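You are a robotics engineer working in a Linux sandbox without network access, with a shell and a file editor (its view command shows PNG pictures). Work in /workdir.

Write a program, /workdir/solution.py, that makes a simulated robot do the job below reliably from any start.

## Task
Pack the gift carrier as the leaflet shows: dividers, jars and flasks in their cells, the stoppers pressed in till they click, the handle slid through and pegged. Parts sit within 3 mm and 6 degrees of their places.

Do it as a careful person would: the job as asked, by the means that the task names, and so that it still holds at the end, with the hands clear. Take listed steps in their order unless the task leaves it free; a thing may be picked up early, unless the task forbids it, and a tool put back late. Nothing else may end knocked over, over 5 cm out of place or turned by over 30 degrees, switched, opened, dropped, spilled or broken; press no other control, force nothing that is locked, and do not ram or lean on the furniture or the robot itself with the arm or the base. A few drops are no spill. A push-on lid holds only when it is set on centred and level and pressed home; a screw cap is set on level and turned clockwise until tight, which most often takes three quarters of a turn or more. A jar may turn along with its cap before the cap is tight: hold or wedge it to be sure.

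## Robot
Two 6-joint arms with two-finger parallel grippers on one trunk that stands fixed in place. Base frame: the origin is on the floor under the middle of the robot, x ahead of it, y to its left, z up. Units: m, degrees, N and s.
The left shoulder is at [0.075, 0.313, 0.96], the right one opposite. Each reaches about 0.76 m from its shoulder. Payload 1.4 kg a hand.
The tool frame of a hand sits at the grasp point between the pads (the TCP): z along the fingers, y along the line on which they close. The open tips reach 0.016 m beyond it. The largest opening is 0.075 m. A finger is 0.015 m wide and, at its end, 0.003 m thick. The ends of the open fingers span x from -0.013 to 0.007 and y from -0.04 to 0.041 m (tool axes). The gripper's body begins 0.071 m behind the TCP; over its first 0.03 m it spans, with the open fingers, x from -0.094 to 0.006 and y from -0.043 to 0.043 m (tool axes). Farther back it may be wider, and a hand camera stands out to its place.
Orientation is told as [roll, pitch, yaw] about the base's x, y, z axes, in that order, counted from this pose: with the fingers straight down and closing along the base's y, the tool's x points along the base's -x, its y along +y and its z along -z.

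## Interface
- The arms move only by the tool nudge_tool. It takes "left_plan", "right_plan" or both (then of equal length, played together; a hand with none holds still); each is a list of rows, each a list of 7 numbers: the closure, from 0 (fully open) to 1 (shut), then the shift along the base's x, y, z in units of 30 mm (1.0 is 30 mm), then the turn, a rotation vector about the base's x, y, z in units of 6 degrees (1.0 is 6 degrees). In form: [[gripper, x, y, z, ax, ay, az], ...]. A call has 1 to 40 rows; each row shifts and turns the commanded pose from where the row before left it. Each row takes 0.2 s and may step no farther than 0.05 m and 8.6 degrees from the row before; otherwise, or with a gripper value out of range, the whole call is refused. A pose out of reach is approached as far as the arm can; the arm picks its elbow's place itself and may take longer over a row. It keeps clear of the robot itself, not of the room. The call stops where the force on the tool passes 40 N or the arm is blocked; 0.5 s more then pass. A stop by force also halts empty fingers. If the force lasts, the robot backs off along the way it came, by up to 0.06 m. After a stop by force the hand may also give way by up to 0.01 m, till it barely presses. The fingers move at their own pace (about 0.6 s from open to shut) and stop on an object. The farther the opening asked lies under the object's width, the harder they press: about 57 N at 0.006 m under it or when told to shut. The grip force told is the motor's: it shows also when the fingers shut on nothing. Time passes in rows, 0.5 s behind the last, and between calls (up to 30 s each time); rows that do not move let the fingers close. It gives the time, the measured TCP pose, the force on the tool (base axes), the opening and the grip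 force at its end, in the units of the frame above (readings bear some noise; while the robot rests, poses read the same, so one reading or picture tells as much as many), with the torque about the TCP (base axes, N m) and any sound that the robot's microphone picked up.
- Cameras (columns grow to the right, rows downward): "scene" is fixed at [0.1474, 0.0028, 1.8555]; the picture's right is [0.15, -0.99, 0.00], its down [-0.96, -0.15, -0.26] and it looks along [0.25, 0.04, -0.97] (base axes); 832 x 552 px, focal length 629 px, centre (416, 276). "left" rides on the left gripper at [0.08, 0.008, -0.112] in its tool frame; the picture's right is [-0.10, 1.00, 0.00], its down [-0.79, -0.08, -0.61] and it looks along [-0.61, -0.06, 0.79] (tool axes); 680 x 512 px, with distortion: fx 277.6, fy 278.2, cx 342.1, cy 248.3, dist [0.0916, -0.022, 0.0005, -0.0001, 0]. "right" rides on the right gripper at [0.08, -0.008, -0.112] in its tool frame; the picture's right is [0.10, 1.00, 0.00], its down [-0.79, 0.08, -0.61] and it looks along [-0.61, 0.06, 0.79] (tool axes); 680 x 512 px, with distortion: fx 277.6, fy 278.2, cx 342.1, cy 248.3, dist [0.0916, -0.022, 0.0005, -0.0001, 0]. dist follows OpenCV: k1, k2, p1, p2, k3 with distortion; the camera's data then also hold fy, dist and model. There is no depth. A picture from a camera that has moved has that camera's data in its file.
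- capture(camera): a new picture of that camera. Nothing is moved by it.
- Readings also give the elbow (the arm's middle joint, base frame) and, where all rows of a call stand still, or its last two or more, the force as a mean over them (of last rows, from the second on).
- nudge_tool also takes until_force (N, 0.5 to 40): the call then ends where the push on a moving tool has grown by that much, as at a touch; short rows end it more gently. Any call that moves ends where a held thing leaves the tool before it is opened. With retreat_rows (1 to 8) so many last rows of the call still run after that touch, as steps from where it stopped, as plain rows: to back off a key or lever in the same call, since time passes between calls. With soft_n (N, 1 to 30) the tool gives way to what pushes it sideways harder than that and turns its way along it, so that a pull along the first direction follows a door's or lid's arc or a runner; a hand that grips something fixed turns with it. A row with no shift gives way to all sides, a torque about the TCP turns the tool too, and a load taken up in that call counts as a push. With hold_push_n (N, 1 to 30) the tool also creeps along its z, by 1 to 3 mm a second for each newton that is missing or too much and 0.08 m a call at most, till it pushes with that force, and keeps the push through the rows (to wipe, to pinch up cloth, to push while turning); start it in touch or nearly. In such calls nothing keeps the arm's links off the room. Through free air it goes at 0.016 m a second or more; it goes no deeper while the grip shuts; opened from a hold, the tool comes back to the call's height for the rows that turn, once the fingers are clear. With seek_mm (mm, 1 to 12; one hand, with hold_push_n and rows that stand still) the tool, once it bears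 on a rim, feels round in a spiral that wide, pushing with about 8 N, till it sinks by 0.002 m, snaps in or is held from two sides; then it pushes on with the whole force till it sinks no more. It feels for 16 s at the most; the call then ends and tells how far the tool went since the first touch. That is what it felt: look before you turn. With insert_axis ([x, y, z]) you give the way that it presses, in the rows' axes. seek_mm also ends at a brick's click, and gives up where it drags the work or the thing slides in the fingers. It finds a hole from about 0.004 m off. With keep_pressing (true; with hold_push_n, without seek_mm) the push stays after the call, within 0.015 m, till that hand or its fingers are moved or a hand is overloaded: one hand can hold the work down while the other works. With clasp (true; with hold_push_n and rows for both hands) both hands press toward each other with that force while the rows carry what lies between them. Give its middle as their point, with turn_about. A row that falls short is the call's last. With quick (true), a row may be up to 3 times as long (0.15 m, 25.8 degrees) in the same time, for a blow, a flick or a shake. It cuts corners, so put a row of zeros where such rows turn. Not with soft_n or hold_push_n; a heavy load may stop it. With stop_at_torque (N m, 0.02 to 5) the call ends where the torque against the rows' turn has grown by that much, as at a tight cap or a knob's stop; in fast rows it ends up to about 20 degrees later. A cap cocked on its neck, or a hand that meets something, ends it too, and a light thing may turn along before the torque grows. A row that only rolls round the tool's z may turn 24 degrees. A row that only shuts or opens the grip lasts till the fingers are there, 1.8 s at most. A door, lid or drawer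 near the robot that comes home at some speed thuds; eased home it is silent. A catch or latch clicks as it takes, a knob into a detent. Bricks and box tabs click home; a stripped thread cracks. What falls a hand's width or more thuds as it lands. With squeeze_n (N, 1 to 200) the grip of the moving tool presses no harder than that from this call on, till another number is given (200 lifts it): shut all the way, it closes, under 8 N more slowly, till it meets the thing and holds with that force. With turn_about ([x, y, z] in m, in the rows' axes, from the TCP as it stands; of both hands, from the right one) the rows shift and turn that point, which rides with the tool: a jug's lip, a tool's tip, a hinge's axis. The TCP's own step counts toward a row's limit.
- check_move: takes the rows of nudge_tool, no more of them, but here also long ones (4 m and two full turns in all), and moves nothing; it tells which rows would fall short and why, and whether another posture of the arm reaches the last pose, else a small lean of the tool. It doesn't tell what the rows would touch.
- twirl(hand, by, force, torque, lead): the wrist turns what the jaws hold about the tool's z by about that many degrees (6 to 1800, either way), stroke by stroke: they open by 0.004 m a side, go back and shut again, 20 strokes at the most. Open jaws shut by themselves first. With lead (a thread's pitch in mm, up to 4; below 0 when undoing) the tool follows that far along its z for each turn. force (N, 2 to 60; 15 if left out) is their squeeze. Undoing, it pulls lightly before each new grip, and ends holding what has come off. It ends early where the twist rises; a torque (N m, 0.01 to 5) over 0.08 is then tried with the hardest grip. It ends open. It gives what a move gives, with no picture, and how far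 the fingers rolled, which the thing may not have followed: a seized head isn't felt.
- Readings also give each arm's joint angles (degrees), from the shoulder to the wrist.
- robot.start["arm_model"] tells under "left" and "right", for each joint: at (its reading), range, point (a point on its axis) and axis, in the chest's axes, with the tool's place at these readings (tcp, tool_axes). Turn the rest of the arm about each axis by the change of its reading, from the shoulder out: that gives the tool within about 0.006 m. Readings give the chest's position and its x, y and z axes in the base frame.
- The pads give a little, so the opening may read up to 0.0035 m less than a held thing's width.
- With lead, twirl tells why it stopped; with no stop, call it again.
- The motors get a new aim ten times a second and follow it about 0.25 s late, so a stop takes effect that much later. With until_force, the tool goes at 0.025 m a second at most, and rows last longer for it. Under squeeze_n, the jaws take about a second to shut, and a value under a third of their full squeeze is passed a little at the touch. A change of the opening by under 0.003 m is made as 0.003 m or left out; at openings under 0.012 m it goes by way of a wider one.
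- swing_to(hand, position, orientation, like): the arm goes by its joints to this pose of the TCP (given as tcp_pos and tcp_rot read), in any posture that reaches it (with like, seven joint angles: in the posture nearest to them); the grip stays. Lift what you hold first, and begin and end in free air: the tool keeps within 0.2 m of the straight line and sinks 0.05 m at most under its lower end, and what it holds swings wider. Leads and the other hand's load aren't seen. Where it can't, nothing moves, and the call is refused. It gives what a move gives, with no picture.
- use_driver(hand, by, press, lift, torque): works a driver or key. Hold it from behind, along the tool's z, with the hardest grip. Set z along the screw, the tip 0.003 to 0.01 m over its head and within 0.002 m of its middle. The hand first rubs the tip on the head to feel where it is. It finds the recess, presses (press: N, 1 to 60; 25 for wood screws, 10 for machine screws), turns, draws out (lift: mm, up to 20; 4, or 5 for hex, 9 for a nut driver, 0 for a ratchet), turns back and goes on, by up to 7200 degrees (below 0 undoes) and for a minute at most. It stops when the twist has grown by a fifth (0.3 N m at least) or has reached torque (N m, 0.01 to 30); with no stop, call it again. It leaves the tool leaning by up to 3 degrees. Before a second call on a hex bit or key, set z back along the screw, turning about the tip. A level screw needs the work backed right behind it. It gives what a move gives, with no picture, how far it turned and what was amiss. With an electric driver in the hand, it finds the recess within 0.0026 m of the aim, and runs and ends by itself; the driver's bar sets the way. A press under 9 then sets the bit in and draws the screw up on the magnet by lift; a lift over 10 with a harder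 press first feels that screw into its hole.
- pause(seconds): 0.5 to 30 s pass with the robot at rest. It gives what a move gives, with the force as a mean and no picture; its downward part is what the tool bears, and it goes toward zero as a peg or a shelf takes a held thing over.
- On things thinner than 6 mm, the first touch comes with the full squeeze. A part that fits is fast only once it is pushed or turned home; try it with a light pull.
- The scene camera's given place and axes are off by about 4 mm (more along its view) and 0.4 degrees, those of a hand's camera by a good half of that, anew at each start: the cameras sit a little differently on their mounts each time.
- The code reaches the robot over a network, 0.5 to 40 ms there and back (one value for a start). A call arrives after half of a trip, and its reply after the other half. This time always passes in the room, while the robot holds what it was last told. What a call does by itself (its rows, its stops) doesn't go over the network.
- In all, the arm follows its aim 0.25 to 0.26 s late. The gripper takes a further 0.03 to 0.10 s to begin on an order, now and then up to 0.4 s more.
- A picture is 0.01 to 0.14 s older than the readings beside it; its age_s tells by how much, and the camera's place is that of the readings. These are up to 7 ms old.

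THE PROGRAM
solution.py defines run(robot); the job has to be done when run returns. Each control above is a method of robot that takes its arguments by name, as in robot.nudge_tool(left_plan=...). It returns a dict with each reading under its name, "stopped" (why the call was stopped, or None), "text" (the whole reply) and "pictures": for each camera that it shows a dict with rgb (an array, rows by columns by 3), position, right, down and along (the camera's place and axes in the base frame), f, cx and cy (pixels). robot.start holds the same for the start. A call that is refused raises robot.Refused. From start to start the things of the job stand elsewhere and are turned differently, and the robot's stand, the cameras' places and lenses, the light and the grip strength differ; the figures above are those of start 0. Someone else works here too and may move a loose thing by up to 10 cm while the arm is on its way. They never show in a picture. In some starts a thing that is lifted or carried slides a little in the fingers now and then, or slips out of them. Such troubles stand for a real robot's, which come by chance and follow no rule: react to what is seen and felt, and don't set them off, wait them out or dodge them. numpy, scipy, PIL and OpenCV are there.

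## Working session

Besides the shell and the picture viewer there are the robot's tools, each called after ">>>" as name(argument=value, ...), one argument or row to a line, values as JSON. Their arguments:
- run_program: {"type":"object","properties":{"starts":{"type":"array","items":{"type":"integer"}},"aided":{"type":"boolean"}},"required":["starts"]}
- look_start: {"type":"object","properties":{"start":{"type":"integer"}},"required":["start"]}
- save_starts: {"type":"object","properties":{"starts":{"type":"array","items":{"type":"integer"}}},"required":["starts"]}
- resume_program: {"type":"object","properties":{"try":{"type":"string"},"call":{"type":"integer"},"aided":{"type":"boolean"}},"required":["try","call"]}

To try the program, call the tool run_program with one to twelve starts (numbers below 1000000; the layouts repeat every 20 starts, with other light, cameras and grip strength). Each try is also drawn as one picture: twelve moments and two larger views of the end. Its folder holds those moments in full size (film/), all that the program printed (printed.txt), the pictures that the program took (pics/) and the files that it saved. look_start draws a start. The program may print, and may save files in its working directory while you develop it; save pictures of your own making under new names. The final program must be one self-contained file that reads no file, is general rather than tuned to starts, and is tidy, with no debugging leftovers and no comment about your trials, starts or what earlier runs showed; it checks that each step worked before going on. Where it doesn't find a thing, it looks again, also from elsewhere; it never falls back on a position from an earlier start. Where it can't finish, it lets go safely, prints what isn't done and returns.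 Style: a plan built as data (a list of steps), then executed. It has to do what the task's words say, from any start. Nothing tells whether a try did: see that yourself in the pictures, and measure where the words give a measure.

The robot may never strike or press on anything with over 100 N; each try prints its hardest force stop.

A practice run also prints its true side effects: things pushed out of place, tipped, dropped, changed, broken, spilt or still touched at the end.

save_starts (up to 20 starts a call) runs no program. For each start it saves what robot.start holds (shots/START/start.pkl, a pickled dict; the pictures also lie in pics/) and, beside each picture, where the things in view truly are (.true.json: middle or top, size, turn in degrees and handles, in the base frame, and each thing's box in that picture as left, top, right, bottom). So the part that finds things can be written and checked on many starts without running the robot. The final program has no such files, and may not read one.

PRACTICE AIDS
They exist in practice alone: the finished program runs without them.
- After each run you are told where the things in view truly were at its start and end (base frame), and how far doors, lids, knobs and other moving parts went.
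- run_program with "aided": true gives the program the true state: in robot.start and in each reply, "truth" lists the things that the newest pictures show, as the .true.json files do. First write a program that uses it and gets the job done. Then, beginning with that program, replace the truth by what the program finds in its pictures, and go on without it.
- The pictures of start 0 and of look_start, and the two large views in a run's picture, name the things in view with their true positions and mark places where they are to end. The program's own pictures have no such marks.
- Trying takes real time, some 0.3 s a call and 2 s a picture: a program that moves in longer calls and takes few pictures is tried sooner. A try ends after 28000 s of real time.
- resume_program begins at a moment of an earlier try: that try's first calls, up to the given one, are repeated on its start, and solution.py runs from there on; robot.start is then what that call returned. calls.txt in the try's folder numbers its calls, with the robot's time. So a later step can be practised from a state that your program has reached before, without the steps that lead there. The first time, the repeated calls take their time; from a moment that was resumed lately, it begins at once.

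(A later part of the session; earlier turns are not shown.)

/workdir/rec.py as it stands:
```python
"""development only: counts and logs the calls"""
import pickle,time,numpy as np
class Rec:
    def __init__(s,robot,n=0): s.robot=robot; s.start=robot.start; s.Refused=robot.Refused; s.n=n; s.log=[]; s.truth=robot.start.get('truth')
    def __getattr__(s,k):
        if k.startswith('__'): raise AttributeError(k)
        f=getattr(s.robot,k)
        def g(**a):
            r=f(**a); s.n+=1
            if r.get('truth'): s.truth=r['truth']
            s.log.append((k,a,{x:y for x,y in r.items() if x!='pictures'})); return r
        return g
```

```bash
cd /workdir; cat src/h_arm.py; cat src/l_sight.py
```

```text
# ---------------------------------------------------------------- moving an arm

ROOM, SAG = 20 * MM, 8 * MM
FIRM, HARDEST = 16, 34
LIGHT_SQUEEZE, FULL_SQUEEZE = 6, 200
STRETCHED = 28 * DEG
OUT_OF_REACH = "out of reach"
JOINT_COST = np.array([0.45, 0.4, 0.3, 0.2, 0.17, 0.12])


def expect(stopped, what):
    if stopped:
        raise (NoWay if stopped == OUT_OF_REACH else Trouble)(f"{what}: {stopped}")


class Route:
    """The search for a free way to some joint angles. Near its ends it may be as tight as they are."""

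    def __init__(self, arm, goal, opening):
        self.arm, self.solids, self.care = arm, arm.rig.obstacles(arm), 1
        self.openings = np.linspace(arm.opening, opening, round(abs(opening - arm.opening) / (35 * MM) + 1.4))
        self.load = carry(arm.grip, arm.held.kind.skin) if arm.held else ()
        self.ends = np.array([arm.q, goal])
        self.places, self.spare = arm.chain.place(self.ends), self.clearance(self.ends) - 1 * MM

    def clearance(self, q):
        return np.min([self.arm.clearance(q, self.solids, opening, self.load) for opening in self.openings], axis=0)

    def lean(self, q):
        """How far a vessel in the hand is from upright."""
        arm = self.arm
        return angle_between((arm.chain.place(q) @ arm.grip)[:, :3, 2], EZ) if arm.held and arm.held.kind.filled else 0 * q[:, 0]

    def free(self, q):
        apart = step_to(self.places[:, None], self.arm.chain.place(q))
        need = np.min(self.spare[:, None] + self.care * (0.2 * norm(apart[..., :3]) + 0.015 * norm(apart[..., 3:])), axis=0)
        clear = self.clearance(q) > np.minimum(need, self.care * ROOM)
        return clear & (self.lean(q) < self.lean(self.ends).max() + 18 * DEG / max(self.care, 0.45))

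    def passable(self, starts, ends):
        """For pairs of joint angles: whether the straight way from one to the other is free."""
        starts, steps = np.broadcast_arrays(starts, ends - starts)
        lengths, clear, parts = norm(steps * JOINT_COST), np.ones(len(steps), bool), 1
        while (clear & (lengths > 0.008 * parts)).any():
            todo = clear & (lengths > 0.008 * parts)
            q = starts[todo] + steps[todo] * (np.arange(parts)[:, None, None] + 0.5) / parts
            clear[todo] = self.free(q.reshape(-1, 6)).reshape(parts, -1).all(axis=0)
            parts *= 2
        return clear

    def waypoints(self, count, spread):
        """Free joint angles, drawn from round about both ends and the way between them."""
        chain, draw, (start, goal) = self.arm.chain, self.arm.rig.draw, self.ends
        blend, size = np.clip(draw.uniform(-0.7, 1.7, (1000, 1)), 0, 1), draw.uniform(size=(1000, 1))
        detours = size * draw.normal([-0.02, 0, 0.09, 0, 0, 0], [0.06, 0.06, 0.07, 0.1, 0.1, 0.3], (1000, 6))
        q = chain.solve(stepped(chain.place(start + blend * (goal - start)), detours))
        q = q + spread * size * draw.normal(size=q.shape) * (draw.uniform(size=size.shape) < 0.7)
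        q = q[chain.slack(q) > 3 * DEG]
        return q[self.free(q)][:count]

    def find(self):
        start, goal = self.ends
        if self.arm.chain.slack(goal) < 0 or self.spare[1] < -8 * MM:
            raise NoWay(f"the {self.arm.side} arm cannot get there")
        if self.passable(start, goal[None])[0]:
            return self.ends
        for count, spread, self.care in ((50, 0, 1), (120, 0.2, 1), (150, 0.45, 0.7), (150, 0.8, 0.5), (200, 0.1, 0.3), (200, 0.5, 0.1)):
            q = self.waypoints(count, spread)
            first, last = (np.r_[end[None], q[self.passable(end, q)]] for end in self.ends)
            paths = np.stack(np.broadcast_arrays(start, first[:, None], last, goal), -2).reshape(-1, 4, 6)
            lengths = norm(np.diff(paths, axis=1) * JOINT_COST)
            order = np.argsort(np.sum(lengths + 0.03 * (lengths > 0), axis=1))
            order = np.r_[order[:60], order[60::len(order) // 500 + 1]]
            for batch in np.array_split(order, len(order) // 30 + 1):
                for k in batch[self.passable(paths[batch, 1], paths[batch, 2])]:
                    return paths[k, np.r_[True, lengths[k] > 0]]
        raise NoWay(f"no free way for the {self.arm.side} arm")


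class Arm:
    """An arm with its hand. `goal` is the true pose that it is sent to, and `lead` what its soft joints need on top."""

    def __init__(self, rig, side):
        self.rig, self.side = rig, side
        self.chain = Chain(rig.reply, side)
        self.body, self.hand = hand_solids(side), hand_balls(side)
        self.aim, self.lead = self.read, np.zeros(6)
        self.closure, self.squeeze, self.last_squeeze = 0.0, FULL_SQUEEZE, FULL_SQUEEZE
        self.held = self.grip = self.seat = None
        self.offsets = []
        self.refuge, self.failures = None, 0

    def reading(self, name):
        return self.rig.reply[f"{self.side}_{name}"]

    @property
    def read(self):
        return pose(Rotation.from_euler("xyz", self.reading("tcp_rot"), degrees=True).as_matrix() @ DOWN, self.reading("tcp_pos"))

    @property
    def q(self):
        return self.chain.true_angles(self.read)

    @property
    def T(self):
        return self.chain.place(self.q)

    @property
    def goal(self):
        return self.chain.place(self.chain.true_angles(stepped(self.aim, -self.lead)))

    @property
    def opening(self):
        return self.reading("opening")

    def grasps(self, width):
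        return self.opening > 1 * MM and abs(self.opening - width) < 4 * MM

    def links(self, q):
        """Both ends and the radius of the upper arm, the forearm and the two parts of the wrist."""
        _, points, axes = self.chain.frames(q)
        shoulder, elbow, bend, wrist = np.moveaxis(points[..., 1:5, :], -2, 0)
        across = axes[..., 4, :]
        ends = [(shoulder, elbow), (elbow, bend), (bend, wrist + 0.05 * across), (wrist, wrist + 0.07 * across)]
        return [(*np.moveaxis(carry(self.chain.stand, np.stack(pair, -2)), -2, 0), radius)
                for pair, radius in zip(ends, (0.05, 0.048, 0.042, 0.038))]

    def solids(self, q):
        rods = [rod(a + radius * unit(a - b), b + radius * unit(b - a), radius + SAG / 2) for a, b, radius in self.links(q)]
        return sum(rods, (self.body + finger_solids(self.opening)).at(self.chain.place(q)))

    def pieces(self, T, opening):
        """The hand, its camera and the arm as convex sets of points, for what they cover in a picture."""
        hand = [carry(T, piece) for piece in finger_pieces(opening) + self.body.skins(0.02)]
        return hand + [rod(*link).skins(0.04)[0] for link in self.links(self.chain.solve(T))]

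    def balls(self, q, opening, load=()):
        """Middles and radii of balls that fill the arm at a stack of joint angles; `load` are points that ride with the tool."""
        middles, radii, spread = self.hand
        T, load = self.chain.place(q), np.reshape(load, (-1, 3))
        points, radii = [carry(T, middles + np.multiply.outer(opening, spread)), carry(T, load)], [radii, np.zeros(len(load))]
        for (a, b, radius), count in zip(self.links(q)[1:], (7, 3, 3)):
            points.append(np.linspace(a, b, count, axis=-2))
            radii.append(np.full(count, radius + SAG))
        return np.concatenate(points, -2), np.concatenate(radii)

    def clearance(self, q, solids, opening, load=()):
        return solids.gap(*self.balls(q, opening, load)).min(axis=-1)

    def send(self, aims, rest=0):
        """Commands a run of poses, as they are read, and tells why the call was stopped, if it was."""
        aims = np.array([self.aim, *aims] + [[self.aim, *aims][-1]] * rest)
        rows = np.c_[np.full(len(aims) - 1, self.closure), step_to(aims[:-1], aims[1:]) / np.repeat([30 * MM, 6 * DEG], 3)]
        for first in range(0, len(rows), 40):
            options = {} if self.squeeze == self.last_squeeze else {"squeeze_n": self.squeeze}
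            self.rig.reply = self.rig.robot.nudge_tool(**{f"{self.side}_plan": rows[first:first + 40].tolist()}, **options)
            self.aim, self.last_squeeze = aims[first:first + 41][-1], self.squeeze
            self.rig.snapped |= "snap" in self.rig.reply["text"]
            stopped = self.rig.reply["stopped"] or (OUT_OF_REACH if OUT_OF_REACH in self.rig.reply["text"] else None)
            if self.held:
                self.rig.table.put(self.held, self.T @ self.grip)
            if stopped:
                self.aim, self.lead = self.read, np.zeros(6)
                return stopped
        return None

    def paced(self, poses, pace):
        """Poses along a finely sampled path, one for each row, that start and end gently."""
        steps, bends = step_to(poses[:-1], poses[1:]), np.abs(np.diff(np.nan_to_num(self.chain.angles(poses)[:, 2])))
        along = np.r_[0, np.cumsum(np.max([norm(steps[:, :3]), 0.3 * norm(steps[:, 3:]), 0.25 * bends], axis=0) + 1e-9)]
        count = int(along[-1] / pace + 1.9)
        speeds = np.minimum(1, 0.4 * np.minimum(np.arange(count) + 1, count - np.arange(count)))
        while along[-1] / speeds.sum() * speeds.max() > pace:
            speeds = np.insert(speeds, len(speeds) // 2, min(1, speeds.max() + 0.2))
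        at = np.interp(np.cumsum(speeds) / speeds.sum() * along[-1], along, np.arange(len(along)))
        whole = np.minimum(at.astype(int), len(steps) - 1)
        return list(stepped(poses[whole], steps[whole] * (at - whole)[:, None]))

    def line(self, *targets, pace=12 * MM, rest=1):
        """Moves the tool in straight lines through true poses."""
        aims = []
        for a, b in zip((self.goal, *targets), targets):
            q = self.chain.solve(stepped(a, step_to(a, b) * np.linspace(0, 1, 12)[:, None]))
            if self.chain.slack(q).min() <= np.clip(self.chain.slack(q[0]) - 1 * DEG, -9 * DEG, -2 * DEG):
                raise NoWay("the way leads out of reach")
            aims += self.paced(stepped(self.chain.as_read(q), self.lead), pace)
        return self.send(aims, rest)

    def steer(self, goal, point, way, gains, give):
        """Changes the lead by shares of what a point of the tool misses its goal by: along the way, aside and in turn."""
        T = self.T
        miss, spin = (carry(goal, point[None]) - carry(T, point[None]))[0], gains[2] * step_to(T, goal)[3:]
        aside = miss - way * (miss @ way)
        change = gains[0] * way * (miss @ way) + gains[1] * unit(aside) * max(norm(aside) - give, 0)
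        self.lead = self.lead + np.r_[change - np.cross(spin, T[:3, :3] @ point), spin]
        return miss @ way

    def creep(self, goals, point=np.zeros(3), give=0.0, turning=0.3):
        """Takes a point that rides with the tool along a row of poses, a call for each, making up for the joints' friction.

        Where the point is guided by what it touches, it may `give` sideways by so much.
        """
        for goal in goals:
            end, start, here = carry(np.array([goal, self.goal, self.T]), point[None])[:, 0]
            way = unit(end - start)
            expect(self.line(goal, pace=8 * MM, rest=0), f"the {self.side} arm was stopped")
            lag = self.steer(goal, point, way, (0.5, 0.65, turning), give)
            if self.reading("ft_force") @ way < -FIRM or lag > 6 * MM + norm(np.cross(start - here, way)) or norm(self.lead[:3]) > 22 * MM:
                raise Blocked(f"the {self.side} hand is held up")

    def press(self, goal, point, way):
        """Pushes harder and harder, keeping a point of the tool in line, till something snaps home; then eases off."""
        aims, lead = [], self.lead
        while not self.rig.snapped and self.reading("ft_force") @ way > -HARDEST and len(aims) < 20:
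            aims.append(self.aim)
            self.lead = self.lead + np.r_[3 * MM * way, 0, 0, 0]
            if self.line(goal, rest=0):
                aims, lead = [self.aim], np.zeros(6)
                break
            self.steer(goal, point, way, (0, 0.9, 0.3), 0)
        self.lead = lead
        self.send(aims[::-1], rest=1)

    def relax(self):
        """Stops pressing on whatever the hand touches."""
        self.lead = np.zeros(6)
        return self.send(self.paced(np.array([self.aim, self.read]), 12 * MM))

    def open_to(self, opening):
        self.closure = float(np.clip(1 - opening / OPEN, 0, 1))
        return self.send([], rest=2)

    def travel(self, goal, opening=None, rest=2, tries=3):
        """Goes to true joint angles round all that is known to stand in the way, setting the opening meanwhile.

        A stretched arm sways, so it is given more time to come to rest. The robot's own aim cannot be read
        and may drift from the one noted here, which is therefore drawn towards where the empty hand stops.
        """
        path = Route(self, goal, self.opening if opening is None else opening).find()
        if opening is not None:
            self.closure = 1 - opening / OPEN
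        self.lead, self.refuge = np.zeros(6), None
        aims = []
        for a, b in zip(path, path[1:]):
            poses = stepped(self.chain.as_read(np.linspace(a, b, 40)), self.lead)
            aims += self.paced(poses if aims else np.r_[self.aim[None], poses[1:]], (28 if self.held else 40) * MM)
        stopped = self.send(aims, rest + 4 * int(goal[2] < STRETCHED))
        if stopped == OUT_OF_REACH and tries > 1:
            return self.travel(goal, opening, rest, tries - 1)
        if not self.held:
            self.aim = stepped(self.aim, 0.25 * step_to(self.aim, self.read))
        return expect(stopped, f"the {self.side} arm was stopped on its way")


# ---------------------------------------------------------------- keeping track of things

def best_fit(rig, thing, views, ways, wider, starts=()):
    """The match of a thing within `ways` of its known pose, or within `wider` ones or near other `starts` if that is clearly better."""
    shape, screens = thing.shape, rig.table.screens(thing)
    near = fit(shape, thing.T, views, ways, screens, (8, 4, 2))
    far = max([fit(shape, thing.T, views, wider, screens, (24, 12, 6, 3, 2), 1500)]
              + [fit(shape, T, views, wider / 3, screens, (8, 4, 2)) for T in starts],
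              key=lambda match: match.score * (match.count > 0.6 * near.count))
    match = far if far.score > near.score + 0.05 else near
    if match.score < thing.kind.sure - 0.17:
        raise Lost(f"the {thing.kind.name} is not where it was")
    return match


def locate(rig, thing, views, shift=1.5, lift=0.7, tilt=None):
    """Updates the pose of a thing at rest, and gives the score. A loose card may lean, and a lying stopper may have tipped."""
    kind, T, starts = thing.kind, thing.T, ()
    spin = 50 / (kind.radius / MM)
    ways = leeway(kind, T, shift, lift, spin / 2 if tilt is None else tilt, spin)
    if kind.tint is CARD and tilt is None:
        ways = np.c_[ways, np.r_[0, 0, 0, 3 * DEG * T[:3, 0]]]
    if kind.shape is STOPPER and abs(T[2, 2]) < 0.8:
        place = np.r_[thing.middle[:2], rig.table.ground[cell_of(thing.middle)]]
        starts = [moved(kind.put_at(rest, place, heading(T[:3, 2])), step * MM * unit(T[:3, 2] * [1, 1, 0]))
                  for rest in kind.rests if abs(rest[2, 2]) < 0.8 for step in range(-15, 16, 5)]
    match = best_fit(rig, thing, views, ways, 3 * ways, starts)
    rig.table.put(thing, match.T)
    return match.score


def look_aside(rig, arm, thing, tool):
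    """The views, one or none, that can be had of a thing from beside a pose of the tool."""
    with contextlib.suppress(NoWay):
        arm.travel(side_view(rig, arm, thing, tool), 0.0)
        return [rig.look(arm.side)]
    return []


def anchor(rig, views):
    """Updates the carrier's pose, and makes each view agree with it."""
    carrier = rig.table.carrier
    locate(rig, carrier, views, lift=0.1, tilt=0.02)
    for view in views:
        ways = freedom(1.2, 0.3)
        ways[:3] += np.cross(view.T[:3, 3] - carrier.T[:3, 3], ways[3:].T).T
        match = fit(CARRIER, carrier.T, [view], ways, rig.table.screens(carrier), (5, 3, 2))
        view.T = carrier.T @ inverse(match.T) @ view.T


def gauge(rig, arm, views):
    """Updates how the held thing lies in the hand, from the hand's own view and any others. It may have slid or swung."""
    thing, tool = arm.held, views[0].T @ inverse(arm.chain.mount)
    rig.table.put(thing, tool @ arm.seat)
    ways = freedom((1.5, 0.7, 1.5), (0.25 if thing.kind.tint is CARD else 1, 2, 1), tool[:3, :3])
    if thing.kind.round:
        ways[3:] -= np.outer(thing.T[:3, 2], thing.T[:3, 2] @ ways[3:])
    pads = tool @ pose(p=8 * MM * EZ)
    ways[:3] += np.cross(pads[:3, 3] - thing.T[:3, 3], ways[3:].T).T
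    usual = ways * ([1, 1, 1, 0.25, 0.15, 0.25] if thing.kind.filled else 1)
    down = unit(np.cross(tool[:3, 1], np.cross(tool[:3, 1], EZ)))
    starts = [moved(thing.T, slid * MM * down) for slid in (0, 4, 8, 12)]
    starts += [pads @ pose(turn(angle * DEG * EY)) @ inverse(pads) @ thing.T for angle in (-32, -24, -16, -8, 8, 16, 24, 32)]
    rig.table.put(thing, best_fit(rig, thing, views, usual, 3 * ways, starts).T)
    arm.seat, arm.grip = inverse(tool) @ thing.T, inverse(arm.T) @ thing.T
```

```bash
cd /workdir; cat harness.py; awk '$1>=575 && $1<=745' runs/048_start103/dev.txt | cut -c1-220 | head -150
```

```text
"""development only: checkpoints, logs and overlays round sol.py"""
import pickle,time,json,os,copyreg,traceback,sol
from sol import *
from dev import overlay,mont,U,kname
from rec import Rec
def _kind(n): return KINDS[n]
def idx(s): return PACKING.index(s) if isinstance(s,Pack) else {Survey:-2,DrawNear:-1,Review:11.5}[type(s)]
def _step(i): return next(s for s in PLAN if idx(s)==i)
copyreg.pickle(Kind,lambda k:(_kind,(k.name,))); [copyreg.pickle(c,lambda s:(_step,(idx(s),))) for c in (Pack,Survey,DrawNear,Review)]
def _shape(n): return getattr(sol,n)
_names={id(v):k for k,v in vars(sol).items() if isinstance(v,Shape)}
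copyreg.pickle(Shape,lambda s:(_shape,(_names[id(s)],)) if id(s) in _names else s.__reduce_ex__(2))
BUF=[]
LOG=[]; OUT=None; S=dict(tag='',n=0,ims=[],lab=[])
def say(*a):
    if BUF: print('%4d'%BUF[-1][0],'   creep',BUF[0][1],' '.join(b[2] for b in BUF),BUF[-1][3],file=OUT); BUF.clear()
    print('%4d'%S['r'].n,*a,file=OUT,flush=True)
def true_miss(rig,thing,T):
    tr=S['r'].truth or []; mid=carry(T,thing.kind.middle[None])[0]; c=[u for u in tr if 'gift' in u['name']]; us=[u for u in tr if kname(u)==thing.kind.name]
    if not us or not c or not rig.table.carrier or thing.shape is CARRIER: return ''
    u=min(us,key=lambda u:norm(np.array(u['centre'])-mid)); e=mid-u['centre']-(rig.table.carrier.middle-c[0]['centre'])
    return 'err '+f1(e*1000)+' tilt %.0f/%d'%(np.arccos(T[2,2])/DEG,u['tilt'])+(' BAD' if norm(e)>.004 else '')
def f1(v): return ' '.join('%.1f'%x for x in np.ravel(v))
def flush():
    if S['ims']: mont(S['ims'],6,'ov_%s.jpg'%S['tag'],labels=S['lab'])
    S['ims']=[]; S['lab']=[]
def hook():
    bf=sol.best_fit
    def best_fit(rig,thing,views,*a):
        T0=thing.T
        try: m=bf(rig,thing,views,*a); bad=None
        except Lost as e: m=Match(T0); bad=e
        c=thing.kind.middle[None]; d=np.r_[(carry(m.T,c)-carry(T0,c))[0],step_to(T0,m.T)[3:]]*U
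        say('   fit',thing.kind.name,''.join(v.name[0] for v in views),'%.2f n%d'%(m.score,m.count),'d',f1(d),true_miss(rig,thing,m.T))
        if (thing.kind.shape is not CARRIER or bad or len(views)==1) and len(views)<4:
            for v in views:
                try: S['ims'].append(overlay(v,[(thing.shape,m.T)],others=rig.table.screens(thing),pad=25,box_=260)); S['lab'].append('%d %s %.2f'%(S['r'].n,v.name[0],m.score))
                except Exception: pass
        if bad: raise bad
        return m
    sol.best_fit=best_fit
    snd=Arm.send
    def send(self,aims,rest=0,o={}):
        a0=self.aim; r=snd(self,aims,rest); rep=self.rig.reply
        LOG.append(dict(side=self.side,n=S['r'].n,a0=a0,aims=np.array(aims),aim=self.aim,read=self.read,rest=rest,o=o,held=self.held and self.held.kind.name,F=self.reading('ft_force'),stopped=r))
        extra=[l for l in rep['text'].split('\n') if any(w in l.lower() for w in('sound','heard','click','thud','short','slip','left the'))]
        if r or o or extra: say('   send',self.side[0],'->',r,[e for e in extra if e!=r],'F',f1(self.reading('ft_force')))
        return r
    Arm.send=send
    crp=Arm.creep
    def creep(self,goals,point=np.zeros(3),guided=0.,*a):
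        for g in goals:
            w=unit((g-self.goal)[:3,3])
            try: crp(self,[g],point,guided,*a)
            finally: m=(carry(g,point[None])-carry(self.T,point[None]))[0]*1000; BUF.append((S['r'].n,self.side[0],'%.1f%s%.0f'%(norm(np.cross(m,w)),'/g'[bool(guided)],m@w),'lead '+f1(self.lead[:3]*1000)+' F '+f1(self.reading('ft_force'))))
    Arm.creep=creep
    prs=Arm.press; st=Arm.steer
    def press(self,goal,point,way):
        ms=[]
        def steer(self,goal,point,way,gains,give):
            m=(carry(goal,point[None])-carry(self.T,point[None]))[0]*1000; ms.append('%.1f,%.1f/%.0f/%.0fN'%(m[0],m[1],m@way,self.reading('ft_force')@way)); return st(self,goal,point,way,gains,give)
        Arm.steer=steer
        try: return prs(self,goal,point,way)
        finally: Arm.steer=st; say('   press',' '.join(ms),'F',f1(self.reading('ft_force')))
    Arm.press=press
    tr=Rig.tour
    def tour(rig):
        V=tr(rig)
        if rig.table:
            rb,rp=rig.robot,rig.reply; rig.robot=None; rig.reply={a:b for a,b in rp.items() if a!='pictures'}; pickle.dump((rig,V),open('tour%d.pkl'%rb.n,'wb')); rig.robot=rb; rig.reply=rp
        return V
    Rig.tour=tour
    pk=sol.pick
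    def pick(rig,arm,thing,grip,hold):
        G=thing.kind.grips[grip]; say(' pick',thing.kind.name,arm.side,'at',f1(thing.middle*1000),'up %.2f'%thing.T[2,2],'grip',f1(G[:3,3]*1000),'lean %.0f'%(np.arctan2(-G[0,2],-G[2,2])/DEG),'tilt %.0f cost %.1f play %.1f'%(angle_between((hold.T@G)[:3,2],-EZ)/DEG,hold.cost,hold.play*1000))
        pk(rig,arm,thing,grip,hold); say('   opening %.1f'%(arm.opening*1000),arm.reading('finger_force'))
    sol.pick=pick
def key(rep): return [round(x,4) for s in SIDES for x in rep[s+'_tcp_pos']]
def find_ck(start):
    best=[]
    for l in open('/workdir/cks.txt'):
        path,k=l.split(' ',1); best.append((-np.abs(np.array(json.loads(k))-key(start)).max(),path))
    return max(best)[1]
def save(rig):
    k=rig.robot.n
    open('/workdir/cks.txt','a').write('%s/ck%d.pkl %s\n'%(os.getcwd(),k,json.dumps(key(rig.reply))))
    r,rep=rig.robot,rig.reply; rig.robot=None; rig.reply={a:b for a,b in rep.items() if a!='pictures'}
    pickle.dump((rig,k,r.n),open('ck%d.pkl'%k,'wb')); rig.robot=r; pickle.dump(LOG,open('log.pkl','wb'))
def report(rig,step):
    t=isinstance(step,Pack) and rig.table and step.part(rig.table)
    if not t: return ''
    C=rig.table.carrier.T; want=carry(step.seat,t.kind.middle[None])[0]; s='mine '+f1((carry(inverse(C),t.middle[None])[0]-want)*1000)
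    tr=S['r'].truth
    if tr:
        c=[u for u in tr if 'gift' in u['name']]; us=[u for u in tr if kname(u)==t.kind.name]
        if c and us:
            Ct=pose(turn(EZ*c[0]['yaw']*DEG),np.array(c[0]['centre'])-[0,0,.086]); e=min(((carry(inverse(Ct),np.array([u['centre']]))[0]-want,u['tilt']) for u in us),key=lambda x:norm(x[0])); s+=' | true '+f1(e[0]*1000)+' tilt %d'%e[1]
    return s
def verdict(rig):
    r=S['r']; seen={}
    if r.truth is None: return ''
    for c in('scene','left','right'):
        for t in r.capture(camera=c).get('truth',[]): seen[t['name'],tuple(t['centre'])]=t
    c=[u for u in seen.values() if u['name']=='gift carrier']
    if not c or not rig.table or not rig.table.carrier: return 'no carrier'
    mine=heading(rig.table.carrier.T[:3,0])/DEG; yaw=c[0]['yaw']+180*round((mine-c[0]['yaw'])/180); yaw=np.clip(mine,yaw-.5,yaw+.5)
    Ct=pose(turn(EZ*yaw*DEG),np.array(c[0]['centre'])-[0,0,.086]); out=[]
    for k,s in enumerate(PACKING):
        want=carry(s.seat,s.kind.middle[None])[0]-EZ*.0008*(k>11); es=[(norm(carry(inverse(Ct),np.array([u['centre']]))[0]-want)*1000,u['tilt']) for u in seen.values() if kname(u)==s.kind.name]
        e=min(es) if es else None; out.append('?' if not e or e[0]>60 else '%.1f'%e[0]+('/%d!'%e[1] if 4<e[1]<176 else ''))
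    return 'true '+' '.join(out)
def upgrade(rig):
    if not hasattr(rig,'tried'):
        rig.tried=collections.Counter(); rig.surveyed=True; tb=rig.table; tb.lost=[]; tb.berth=tb.carrier.T[:2,3]
        for a in rig.arms.values(): a.failures=0
        for t in tb.things: t.refits=0; t.host=t.step and t.step.host(tb); t.clicked=bool(t.step and t.kind.name=='stopper')
    for a in rig.arms.values(): a.squeeze=getattr(a,'squeeze',200); a.last_squeeze=getattr(a,'last_squeeze',200)
    if json.load(open('/workdir/cfg.json')).get('fresh'): rig.tried=collections.Counter()
    rig.snapped=False; rig.reviewed=getattr(rig,'reviewed',False)
    for t in rig.table.things+rig.table.lost:
        t.shunned=getattr(t,'shunned',0); rig.table.bad_spots=getattr(rig.table,'bad_spots',[])
        if not hasattr(t,'settled'): t.settled=True
        if not hasattr(t,'shape'): t.shape=STOPPERED_FLASK if any(u.host is t and u.clicked for u in rig.table.things) else t.kind.shape
        if t.handicap.shape[1]!=len(t.kind.grips): t.handicap=np.zeros((2,len(t.kind.grips)))
def run(robot):
    global OUT
    OUT=open('dev.txt','w'); cfg=json.load(open('/workdir/cfg.json')); r=S['r']=Rec(robot); hook(); t0=time.time()
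    if robot.start['time']>1:
        rig,_,r.n=pickle.load(open(find_ck(robot.start),'rb')); upgrade(rig); rig.robot=r; rig.reply=dict(rig.reply,**{k:v for k,v in robot.start.items() if k!='pictures'})
    else: rig=Rig(r)
    rec=sol.recover; notes=[]
    def recover(rig,e):
        where='<'.join(f.name for f in traceback.extract_tb(e.__traceback__)[::-1] if 'harness' not in f.filename and f.name not in('perform','attempt','expect'))
        say('TROUBLE',type(e).__name__,e,where); notes.append('%s@%d %s %s'%(S['tag'],r.n,str(e)[:70].replace('stopped in ',''),where))
        rb,rp=rig.robot,rig.reply; rig.robot=None; rig.reply={a:b for a,b in rp.items() if a!='pictures'}; pickle.dump((rig,0,r.n),open('tr%d.pkl'%r.n,'wb')); rig.robot=rb; rig.reply=rp
        with contextlib.redirect_stdout(OUT): rec(rig,e)
    sol.recover=recover
    try:
        if cfg.get('script'):
            exec(open(cfg['script']).read(),dict(globals(),rig=rig,cfg=cfg)); save(rig); say('done script')
            if not cfg.get('then'): return
        while (step:=next_step(rig)) and idx(step)<cfg.get('until',99) and len(notes)<cfg.get('troubles',6):
            k=idx(step); S['tag']=str(k); say('STEP',k,step.name[:22]); n0=r.n
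            if isinstance(step,Pack) and step.part(rig.table): notes.append('%s@%d refit %s'%(k,r.n,report(rig,step)))
            attempt(rig,step); S['tag']='%s_%d'%(k,n0); flush(); save(rig)
            say('done' if step.done(rig) else 'NOT done',k,'t %.0f real %.0f'%(rig.reply['time'],time.time()-t0),report(rig,step))
            if k==11.5: [say('   review',idx(s),report(rig,s)) for s in PACKING if s.kind.filled]
        if not step: withdraw(rig); notes.append(verdict(rig))
    except Exception as e:
        say(traceback.format_exc()); save(rig); print('CRASH',S['tag'],repr(e))
    finally:
        flush(); pickle.dump(LOG,open('log.pkl','wb')); print('\n'.join(notes)); print('undone',[k for k,s in enumerate(PACKING) if not s.done(rig)],'calls',r.n,'real %.0f'%(time.time()-t0))
 580    creep l 0.7/-0 0.1/1 0.5/0 0.4/0 1.1/-0 0.6/-0 0.6/0 lead 0.8 -0.2 -0.0 F -3.0 0.9 0.6
 581    opening 45.0 57.1
 587    fit carrier lr 0.63 n579 d -0.3 3.2 0.0 0.0 0.0 0.3 
 587    fit apricot jar lr 0.61 n264 d -0.6 1.4 -0.2 0.0 -0.1 -0.0 err -0.1 -0.3 0.9 tilt 1/2
 599    creep l 9.5/-1 3.9/2 2.0/1 1.6/1 1.1g-1 0.7g0 1.1g0 0.7g1 0.8g1 0.8g0 1.0g0 0.7g-0 lead 2.8 -6.8 1.3 F 1.1 -0.1 -0.6
 601    fit carrier lr 0.62 n535 d 0.2 0.3 -0.0 0.0 0.0 0.0 
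 601    fit apricot jar lr 0.63 n202 d 0.5 -1.1 -1.1 0.2 0.1 -0.0 err 0.5 -1.2 -0.7 tilt 0/1
 606    creep l 1.9/-1 0.9/-0 0.5/0 0.1/1 0.3g1 lead 3.4 -6.6 0.5 F 0.4 -1.7 7.0
 610    fit carrier lr 0.63 n620 d -0.4 -1.9 0.2 -0.0 -0.0 -0.2 
 610    fit apricot jar lr 0.72 n227 d -2.0 -0.8 0.6 -0.2 -0.2 -0.0 err -0.7 0.5 -0.2 tilt 0/0
 611 NOT done 11 t 861 real 882 mine -1.1 -1.2 0.4 | true -0.8 -0.9 0.5 tilt 0
 611 STEP 11 the apricot jar at 65 
 612  pick apricot jar right at 327.3 -60.2 814.1 up 1.00 grip 0.5 0.0 93.0 lean -0 tilt 0 cost 0.4 play 7.5
 616    fit apricot jar rr 0.64 n278 d 0.7 -2.3 0.2 -0.4 0.4 -0.0 err 0.1 -1.8 0.0 tilt 0/0
 623    creep r 2.7/2 0.7/1 0.2/0 0.5/-1 0.7/-0 0.2/1 0.5/1 lead 1.7 -0.9 -1.4 F -0.6 -0.1 2.0
 624    opening 45.3 56.6
 630    fit carrier rl 0.65 n448 d -0.2 -0.2 0.1 0.0 0.0 0.0 
 630    fit apricot jar rl 0.65 n148 d 0.0 -0.5 -0.9 -0.3 0.0 -0.0 err 0.1 -1.0 0.4 tilt 1/0
 635    creep r 1.6/-2 0.5/0 1.5/1 1.1/0 0.3g1 lead 1.5 -0.6 -0.0 F -2.1 1.7 2.6
 639    fit carrier rl 0.69 n492 d 0.7 -0.9 0.1 0.0 0.0 -0.0 
 639    fit apricot jar rl 0.73 n217 d -1.8 1.4 -0.3 -0.7 -0.0 -0.0 err 0.2 -1.2 -1.0 tilt 1/0
 640 NOT done 11 t 901 real 911 mine -2.5 -2.3 -0.4 | true -3.9 -2.8 0.5 tilt 0
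 640 STEP 11 the apricot jar at 65 
 640  pick apricot jar right at 326.6 -59.9 813.5 up 1.00 grip 0.5 0.0 93.0 lean -0 tilt 1 cost 0.4 play 7.5
 644    fit apricot jar rr 0.66 n193 d 0.4 -1.2 2.2 0.5 0.2 -0.0 err 0.6 -2.3 1.2 tilt 0/0
 651    creep r 1.7/-0 0.1/1 0.2/2 0.7/0 0.6/1 0.9/-0 0.9/1 lead -0.8 0.6 -2.3 F -0.6 -0.4 2.0
 652    opening 44.9 57.1
 658    fit carrier rl 0.65 n757 d 0.0 -0.6 -0.1 -0.0 0.0 0.1 
 658    fit apricot jar rl 0.64 n153 d -0.1 0.1 -1.8 -0.4 0.2 0.0 err 0.4 -1.2 0.6 tilt 1/1
 663    creep r 1.0/-0 0.7/-0 1.4/1 0.6/1 0.2g1 lead 0.9 0.1 -1.1 F -3.7 -2.6 0.9
 667    fit carrier rl 0.70 n831 d -0.3 0.3 -0.1 -0.0 0.0 -0.0 
 667    fit apricot jar rl 0.75 n212 d -1.4 1.6 -0.6 -0.3 0.3 0.0 err -0.4 -0.3 -1.1 tilt 0/0
 668 done 11 t 936 real 940 mine -1.3 -1.0 -0.5 | true -1.8 -0.9 0.5 tilt 0
 668 STEP 11.5 checking the vessels
 674    fit carrier lr 0.59 n593 d -0.4 0.9 0.1 0.0 0.0 -0.3 
 674    fit ajvar jar lr 0.77 n208 d -0.2 -0.2 -0.2 -0.2 0.2 0.0 err 0.2 0.1 -0.7 tilt 1/0
 674    fit plum butter jar lr 0.70 n230 d 0.8 0.1 -1.1 0.5 -0.2 -0.0 err 0.8 -0.0 -1.1 tilt 0/0
 674    fit flask lr 0.70 n483 d -0.2 -0.4 -0.4 -0.3 -0.1 0.0 err 0.2 -0.5 -0.3 tilt 0/0
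 674    fit flask lr 0.68 n489 d 0.7 0.3 -0.5 0.0 -0.1 -0.0 err 0.9 0.1 -0.9 tilt 0/0
 674    fit flask lr 0.70 n281 d 0.6 -0.6 -0.2 -0.6 -0.2 -0.0 err 0.2 -0.3 -0.6 tilt 1/0
 674    fit apricot jar lr 0.50 n111 d 1.0 0.3 -0.8 0.2 0.1 -0.0 err 0.2 0.2 -1.9 tilt 0/0
 674 done 11.5 t 952 real 949 
 674    review 3 mine 1.7 0.9 -0.5 | true 1.7 0.0 -0.0 tilt 0
 674    review 4 mine -0.7 1.5 -0.9 | true -0.4 0.6 -0.0 tilt 0
 674    review 5 mine -0.1 0.5 -0.4 | true -0.4 1.0 -0.0 tilt 0
 674    review 9 mine 0.4 -0.6 -0.4 | true 0.1 -0.2 0.5 tilt 0
 674    review 10 mine -1.4 0.3 -0.6 | true -1.8 -0.5 0.5 tilt 0
 674    review 11 mine -1.6 -0.0 -1.3 | true -1.8 -0.9 0.5 tilt 0
 674 STEP 3 the flask at 65 mm fro
 674  pick flask right at 393.9 -60.4 822.7 up 1.00 grip 0.5 0.0 100.1 lean -7 tilt 8 cost 0.2 play 7.5
 678    fit flask rr 0.61 n510 d 0.4 -1.3 0.2 0.0 -0.1 -0.0 err 0.6 -1.6 -0.4 tilt 1/0
 685    creep r 1.0/1 1.1/3 0.5/1 0.7/1 0.6/1 0.6/1 0.7/-0 lead 0.3 -0.3 -3.7 F 0.3 -0.7 2.8
 686    opening 23.5 57.2
 692    fit carrier rl 0.73 n701 d 0.2 0.1 -0.0 0.0 0.0 -0.0 
 692    fit flask rl 0.58 n188 d -0.2 0.8 0.5 0.0 0.2 0.0 err 0.6 -0.4 0.1 tilt 1/0
 697    creep r 1.0/2 0.9/2 0.7/0 0.8/1 0.0g1 lead 1.2 -0.8 -3.0 F -2.6 -2.6 3.2
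 701    fit carrier rl 0.65 n802 d 1.1 -1.2 -0.1 0.0 -0.0 0.1 
 701    fit flask rl 0.64 n336 d 0.1 -0.6 -0.3 -0.0 -0.3 -0.0 err 0.3 -0.9 -0.3 tilt 0/0
 702 done 3 t 989 real 979 mine -0.7 -1.1 -0.2 | true -1.4 -1.8 -0.0 tilt 0
 702 STEP 11.5 checking the vessels
 708    fit carrier lr 0.74 n574 d -1.0 -0.1 0.2 0.0 0.0 -0.3 
 708    fit ajvar jar lr 0.68 n172 d 0.1 -0.3 0.2 0.0 -0.1 -0.0 err 0.4 -0.1 -0.6 tilt 1/0
 708    fit plum butter jar lr 0.72 n241 d -0.2 -0.6 0.3 -0.3 0.2 0.0 err 0.6 -0.5 -0.8 tilt 0/0
 708    fit flask lr 0.69 n491 d -0.2 -0.2 0.1 -0.0 0.1 0.0 err 0.1 -0.8 -0.2 tilt 0/0
 708    fit flask lr 0.67 n499 d -0.5 -0.4 0.2 -0.1 0.0 -0.0 err 0.4 -0.4 -0.7 tilt 0/0
 708    fit flask lr 0.65 n328 d -0.1 0.3 -0.2 0.1 -0.0 0.0 err -0.1 -0.8 -0.5 tilt 0/0
 708    fit apricot jar lr 0.65 n145 d -0.5 0.4 0.5 0.6 -0.1 -0.0 err -0.5 0.7 -1.4 tilt 1/0
 708 done 11.5 t 1004 real 989 
 708    review 3 mine -0.9 -1.2 -0.4 | true -1.4 -1.8 -0.0 tilt 0
 708    review 4 mine -0.3 1.0 -0.7 | true -0.4 0.6 -0.0 tilt 0
 708    review 5 mine 0.0 0.3 -0.3 | true -0.4 1.0 -0.0 tilt 0
 708    review 9 mine 0.7 -0.5 -0.2 | true 0.1 -0.2 0.5 tilt 0
 708    review 10 mine -0.8 0.1 -0.3 | true -1.8 -0.5 0.5 tilt 0
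 708    review 11 mine -2.1 -0.6 -0.8 | true -1.8 -0.9 0.5 tilt 0
 708 STEP 11 the apricot jar at 65 
 708  pick apricot jar right at 327.4 -60.6 813.0 up 1.00 grip 0.5 0.0 93.0 lean -0 tilt 1 cost 0.4 play 7.5
 712    fit apricot jar rr 0.69 n254 d 0.6 -0.3 0.8 -0.8 -0.5 -0.0 err 0.1 0.4 -0.6 tilt 0/0
 719    creep r 1.9/3 0.6/2 0.2/0 0.4/0 0.6/0 0.4/-0 1.9/-1 lead 1.3 0.6 -2.1 F 2.2 2.8 0.3
 720    opening 45.5 55.7
 726    fit carrier rl 0.67 n694 d 0.9 -0.2 0.1 -0.0 0.0 0.3 
 726    fit apricot jar rl 0.60 n120 d 0.2 -0.4 -0.3 -0.1 0.1 -0.0 err 0.8 -2.2 0.5 tilt 0/1
 731    creep r 1.0/0 0.9/2 0.3/1 0.4/1 0.1g1 lead 0.8 0.1 -2.5 F -0.4 0.1 3.1
 735    fit carrier rl 0.72 n796 d -0.5 0.6 0.1 0.0 0.0 0.0 
 735    fit apricot jar rl 0.71 n216 d -2.4 1.7 -0.6 -0.6 0.4 0.0 err -0.3 -0.4 -1.3 tilt 1/0
 736 NOT done 11 t 1041 real 1018 mine -1.2 -1.8 -0.7 | true -1.8 -1.9 0.5 tilt 0
 736 STEP 11 the apricot jar at 65 
 736  pick apricot jar right at 327.1 -61.2 813.3 up 1.00 grip 0.5 0.0 93.0 lean -0 tilt 1 cost 0.4 play 7.5
 740    fit apricot jar rr 0.73 n262 d 1.4 -1.4 2.2 -0.1 -0.6 0.0 err 1.0 -1.8 0.9 tilt 1/0
```

```bash
cd /workdir; cat > t90.py <<'E'
import re,glob,sys,numpy as np,collections
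rows=[]
for d in sorted(glob.glob('runs/04[014578]_start*')):
    arm=None;refit=False;seen=collections.Counter();g=None
    for l in open(d+'/dev.txt'):
        m=re.match(r'\s*(\d+) STEP ([\d.-]+)',l)
        if m: k=float(m[2])
        m=re.match(r'\s*\d+\s+pick (.*) (left|right) at .* lean (\S+) tilt (\S+)',l)
        if m: arm=m[2][0]; lean=m[3]; tilt=m[4]
        m=re.match(r'\s*(\d+) (NOT done|done) (\d+) t .* mine (\S+) (\S+) (\S+) \| true (\S+) (\S+) (\S+)',l)
        if m and int(m[3]) in(3,4,5,9,10,11):
            k=int(m[3]); rows.append((d[5:],k,seen[k],arm,*map(float,(m[4],m[5],m[7],m[8])),lean,tilt)); seen[k]+=1
G=collections.defaultdict(list)
for r in rows:
    if abs(r[6])<8 and abs(r[7])<8: G[r[1],min(r[2],1),r[3]].append(r[4:8])
for k in sorted(G):
    a=np.array(G[k]); print(k,len(a),'mine',a[:,:2].mean(0).round(2),a[:,:2].std(0).round(2),'true',a[:,2:].mean(0).round(2),a[:,2:].std(0).round(2))
S=collections.defaultdict(list)
for r in rows: S[r[0],r[1]].append(r)
for k,v in S.items():
    if len(v)>1: print(k,' | '.join('%s %.1f %.1f (%.1f %.1f)'%(r[3],*r[4:8]) for r in v))
E
python t90.py
```

```text
(3, 0, 'l') 39 mine [ 0.4  -0.23] [0.92 0.88] true [ 0.38 -0.22] [1.04 1.24]
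(3, 1, 'l') 5 mine [0.2  0.68] [1.09 0.74] true [-0.32  1.  ] [1.35 1.05]
(3, 1, 'r') 10 mine [-0.62 -0.19] [0.85 0.64] true [-0.69 -0.6 ] [0.46 0.93]
(4, 0, 'l') 39 mine [0.59 0.09] [0.83 0.92] true [0.38 0.19] [1.14 1.05]
(4, 1, 'l') 6 mine [0.13 0.58] [0.61 0.99] true [0.02 0.68] [0.93 1.21]
(4, 1, 'r') 6 mine [-0.75  0.65] [0.57 0.5 ] true [-0.82  0.67] [0.38 0.69]
(5, 0, 'l') 38 mine [-0.21  0.46] [0.91 0.76] true [0.04 0.2 ] [1.22 0.96]
(5, 0, 'r') 1 mine [ 0.3 -0.5] [0. 0.] true [ 0.4 -1.4] [0. 0.]
(5, 1, 'l') 15 mine [0.42 0.44] [0.9  0.88] true [0.63 0.31] [1.26 1.15]
(9, 0, 'l') 39 mine [ 0.03 -0.26] [0.71 0.74] true [ 0.66 -0.15] [0.85 0.79]
(9, 1, 'l') 3 mine [ 0.27 -0.53] [0.45 0.45] true [ 0.87 -0.17] [0.37 1.17]
(10, 0, 'l') 38 mine [-1.18 -0.2 ] [0.92 0.61] true [-1.01  0.07] [1.04 0.78]
(10, 1, 'l') 12 mine [0.13 0.22] [0.66 0.75] true [0.12 0.49] [0.69 0.92]
(10, 1, 'r') 1 mine [-0.6  0.5] [0. 0.] true [0.3 0.5] [0. 0.]
(11, 0, 'l') 38 mine [-0.95 -0.24] [0.78 0.65] true [-0.95  0.23] [0.84 0.75]
(11, 1, 'l') 3 mine [-0.87 -0.57] [1.61 1.73] true [-1.53  0.2 ] [1.59 1.84]
(11, 1, 'r') 22 mine [-1.23 -0.74] [0.85 0.78] true [-1.7  -0.64] [1.13 0.97]
('040_start66', 11) l -2.1 -0.8 (-2.8 -0.8) | r 0.3 1.3 (0.4 2.0)
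('040_start67', 4) l 0.8 2.0 (0.9 1.5) | r -0.0 0.4 (-0.1 0.5) | r -1.5 1.2 (-1.1 0.5)
('040_start70', 3) l 1.3 -1.5 (2.4 -2.7) | r -0.5 0.1 (-0.5 -1.6)
('040_start70', 4) l 2.5 2.8 (3.5 2.4) | l 0.7 2.3 (0.5 2.5) | l 0.3 0.4 (0.5 0.5)
('040_start70', 10) l -2.3 0.9 (-2.6 1.5) | l 0.1 0.4 (0.3 0.5)
('040_start71', 3) l 1.4 -0.4 (0.9 -0.5) | r 0.1 0.1 (-0.1 -0.5)
('040_start71', 5) l 0.4 2.5 (0.9 1.5) | l 1.9 1.7 (1.9 1.5) | l -0.3 -0.1 (0.9 -0.5)
('040_start72', 5) l 0.4 2.0 (1.3 2.4) | l 0.0 1.4 (0.3 2.4)
('040_start72', 9) l 2.7 -3.2 (3.5 -1.6) | l 0.9 0.1 (0.4 1.4)
('040_start72', 10) l -1.7 -0.5 (-1.5 0.5) | l 1.2 0.1 (1.4 1.5)
('040_start74', 4) l 1.8 -0.1 (2.8 0.6) | r -1.0 -0.0 (-1.2 0.5)
('040_start74', 11) l -1.3 -1.2 (-0.9 -0.3) | r -2.0 -1.2 (-0.9 -0.3) | r -1.0 -0.9 (-0.9 -0.3)
('041_start76', 3) l 1.8 -0.9 (0.9 -0.5) | r 0.7 -1.2 (-0.1 -1.5)
('041_start78', 3) l 1.0 1.9 (0.5 3.4) | l 0.8 0.0 (-0.5 -0.6)
('041_start78', 5) l 0.5 -0.6 (0.4 -1.4) | l 0.3 -0.1 (-0.6 -1.4)
('041_start78', 10) l -2.9 -0.5 (-2.7 -0.5) | l 0.3 -0.8 (0.3 -0.5)
('041_start81', 3) l 1.1 -0.6 (1.3 -0.1) | l 0.9 0.5 (1.4 0.9)
('041_start81', 4) l 3.7 1.5 (3.3 2.3) | l 0.0 0.6 (0.2 0.6)
('041_start82', 5) l -0.9 2.4 (-0.5 2.6) | l 0.9 1.7 (0.9 0.5) | l -0.8 0.0 (-0.1 -0.5)
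('041_start82', 11) l -1.2 -0.2 (-1.1 0.5) | r -1.7 -1.1 (-1.1 -0.5) | r -0.1 -0.6 (-0.1 -0.5)
('044_start83', 11) l -1.9 -0.1 (-2.2 0.3) | r -2.3 -1.4 (-3.2 -1.7) | r -2.7 -0.4 (-3.2 0.3) | r -1.3 -0.8 (-2.2 -0.7)
('044_start84', 5) l 1.3 1.1 (1.7 1.3) | l 0.0 1.3 (0.7 2.3)
('044_start84', 11) l -1.7 -0.3 (-1.9 -0.3) | r -0.2 -0.8 (-0.9 -1.3)
('044_start85', 4) l 0.7 1.5 (-0.1 1.5) | r -0.6 1.1 (-1.1 1.5)
('044_start86', 5) l -1.5 1.2 (-1.4 1.0) | l 1.9 1.6 (2.6 1.8) | l -0.9 -0.5 (-1.5 0.0)
('044_start87', 3) l -0.5 2.1 (-0.7 1.6) | r -0.8 -0.0 (-0.6 -0.4)
('044_start87', 5) l -2.4 1.0 (-1.7 1.3) | l 1.6 0.1 (3.3 -0.6) | l 0.7 -0.3 (1.3 -0.6)
('044_start87', 11) l -0.9 -1.6 (-0.5 -1.4) | r -0.5 -0.9 (-0.5 -0.4) | r -2.4 -1.1 (-3.5 -1.4) | r -0.9 -1.2 (-1.5 -1.4)
('044_start88', 10) l -2.1 0.5 (-1.0 0.4) | l 0.1 1.5 (1.0 1.5)
('044_start89', 3) l 2.4 -1.1 (2.5 -1.7) | r 0.2 -0.9 (-0.5 -1.6)
('044_start90', 4) l 0.8 -1.3 (0.4 -1.5) | l -0.7 0.8 (-1.7 1.5)
('044_start90', 9) l 0.6 -0.5 (1.9 -0.5) | l -0.1 -0.8 (0.9 -0.5)
('045_start91', 3) l 1.2 -0.5 (1.4 -0.3) | r -0.2 0.6 (-0.7 0.6)
('045_start91', 5) l 1.2 1.1 (1.3 -0.6) | l -0.6 1.1 (-0.7 0.4)
('045_start92', 5) l 0.8 0.7 (3.3 -0.6) | l -0.1 -0.8 (-0.7 -0.6)
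('045_start92', 10) l -1.7 -0.8 (-2.5 -0.5) | l -0.7 -0.8 (-0.5 -0.5)
('045_start92', 11) l -1.2 -0.8 (-0.5 0.6) | r -0.7 -1.0 (-1.5 -0.4)
('045_start93', 3) l 1.2 -0.1 (1.9 0.5) | l -0.3 1.1 (-0.1 1.5)
('045_start94', 5) l -2.4 0.4 (-2.1 0.5) | l 1.3 0.0 (0.9 0.5)
('045_start94', 10) l -2.5 -1.2 (-3.1 -0.5) | l -0.6 -0.6 (-1.1 -0.5)
('045_start95', 10) l 0.7 0.4 (0.3 0.5) | r -0.6 0.5 (0.3 0.5)
('045_start96', 10) l -2.0 0.5 (-1.1 0.5) | l -0.6 0.9 (-0.1 1.5)
('045_start97', 3) l 1.8 -1.5 (1.4 -1.3) | l -1.7 1.9 (-2.7 2.6) | l 1.3 -0.1 (0.3 0.6)
('045_start97', 10) l -1.7 -0.7 (-1.5 -0.5) | l 0.6 0.3 (0.5 0.5)
('045_start97', 11) l -1.4 -1.2 (-1.5 -0.4) | l -3.0 -3.0 (-3.5 -2.4) | l -0.5 0.4 (-1.5 1.6)
('045_start98', 10) l -1.6 0.6 (-1.6 1.5) | l 0.6 1.2 (0.4 1.5)
('048_start100', 4) l 1.2 -0.6 (1.4 -1.5) | l -0.5 -1.1 (-0.6 -1.5)
('048_start100', 9) l 0.7 -0.7 (1.3 -1.4) | l -0.0 -0.9 (1.3 -1.4)
('048_start100', 11) l -1.8 -1.0 (-1.7 -0.6) | l 0.9 0.9 (0.4 1.4)
('048_start101', 4) l 1.2 -0.9 (2.1 -1.6) | l 1.0 0.5 (1.2 0.5)
('048_start101', 10) l -3.7 -1.1 (-2.4 -0.4) | l 0.2 -0.1 (-0.4 -0.6)
('048_start101', 11) l -3.3 -1.3 (-3.3 -1.9) | r -0.6 0.7 (-0.2 -0.1)
('048_start102', 11) l -1.7 0.5 (-2.6 1.4) | r -1.6 -1.1 (-2.7 -0.6) | r -0.2 0.2 (-1.6 0.4)
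('048_start103', 3) l -0.1 0.2 (0.6 -0.9) | r -0.7 -1.1 (-1.4 -1.8)
('048_start103', 11) l -1.1 -1.2 (-0.8 -0.9) | r -2.5 -2.3 (-3.9 -2.8) | r -1.3 -1.0 (-1.8 -0.9) | r -1.2 -1.8 (-1.8 -1.9) | r -2.2 -0.7 (-2.8 -0.8)
('048_start104', 11) l -1.8 0.8 (-1.9 -0.3) | r -1.4 -0.4 (-1.9 -1.3)
('048_start105', 3) l -1.3 1.3 (-1.7 1.6) | r -1.0 0.1 (-0.7 0.6)
('048_start105', 5) l -1.4 0.9 (-1.7 1.3) | l 0.4 -0.5 (0.3 -0.6)
('048_start106', 10) l -1.7 -0.2 (-1.7 -0.5) | l -0.8 -0.4 (-0.7 -0.5)
('048_start99', 3) l 1.6 -0.4 (2.4 -1.3) | r -2.3 -0.3 (-1.6 -0.4) | r -1.7 0.7 (-0.7 0.6)
('048_start99', 4) l -0.4 -1.7 (0.3 -0.5) | r -1.3 1.1 (-0.7 1.5) | r -0.1 0.1 (-0.7 -0.5)
('048_start99', 10) l -2.5 -1.3 (-3.5 -0.6) | l 1.1 0.9 (0.4 1.5)
('048_start99', 11) l -0.9 0.4 (-1.5 0.6) | r -0.6 0.2 (-1.5 0.6)
```

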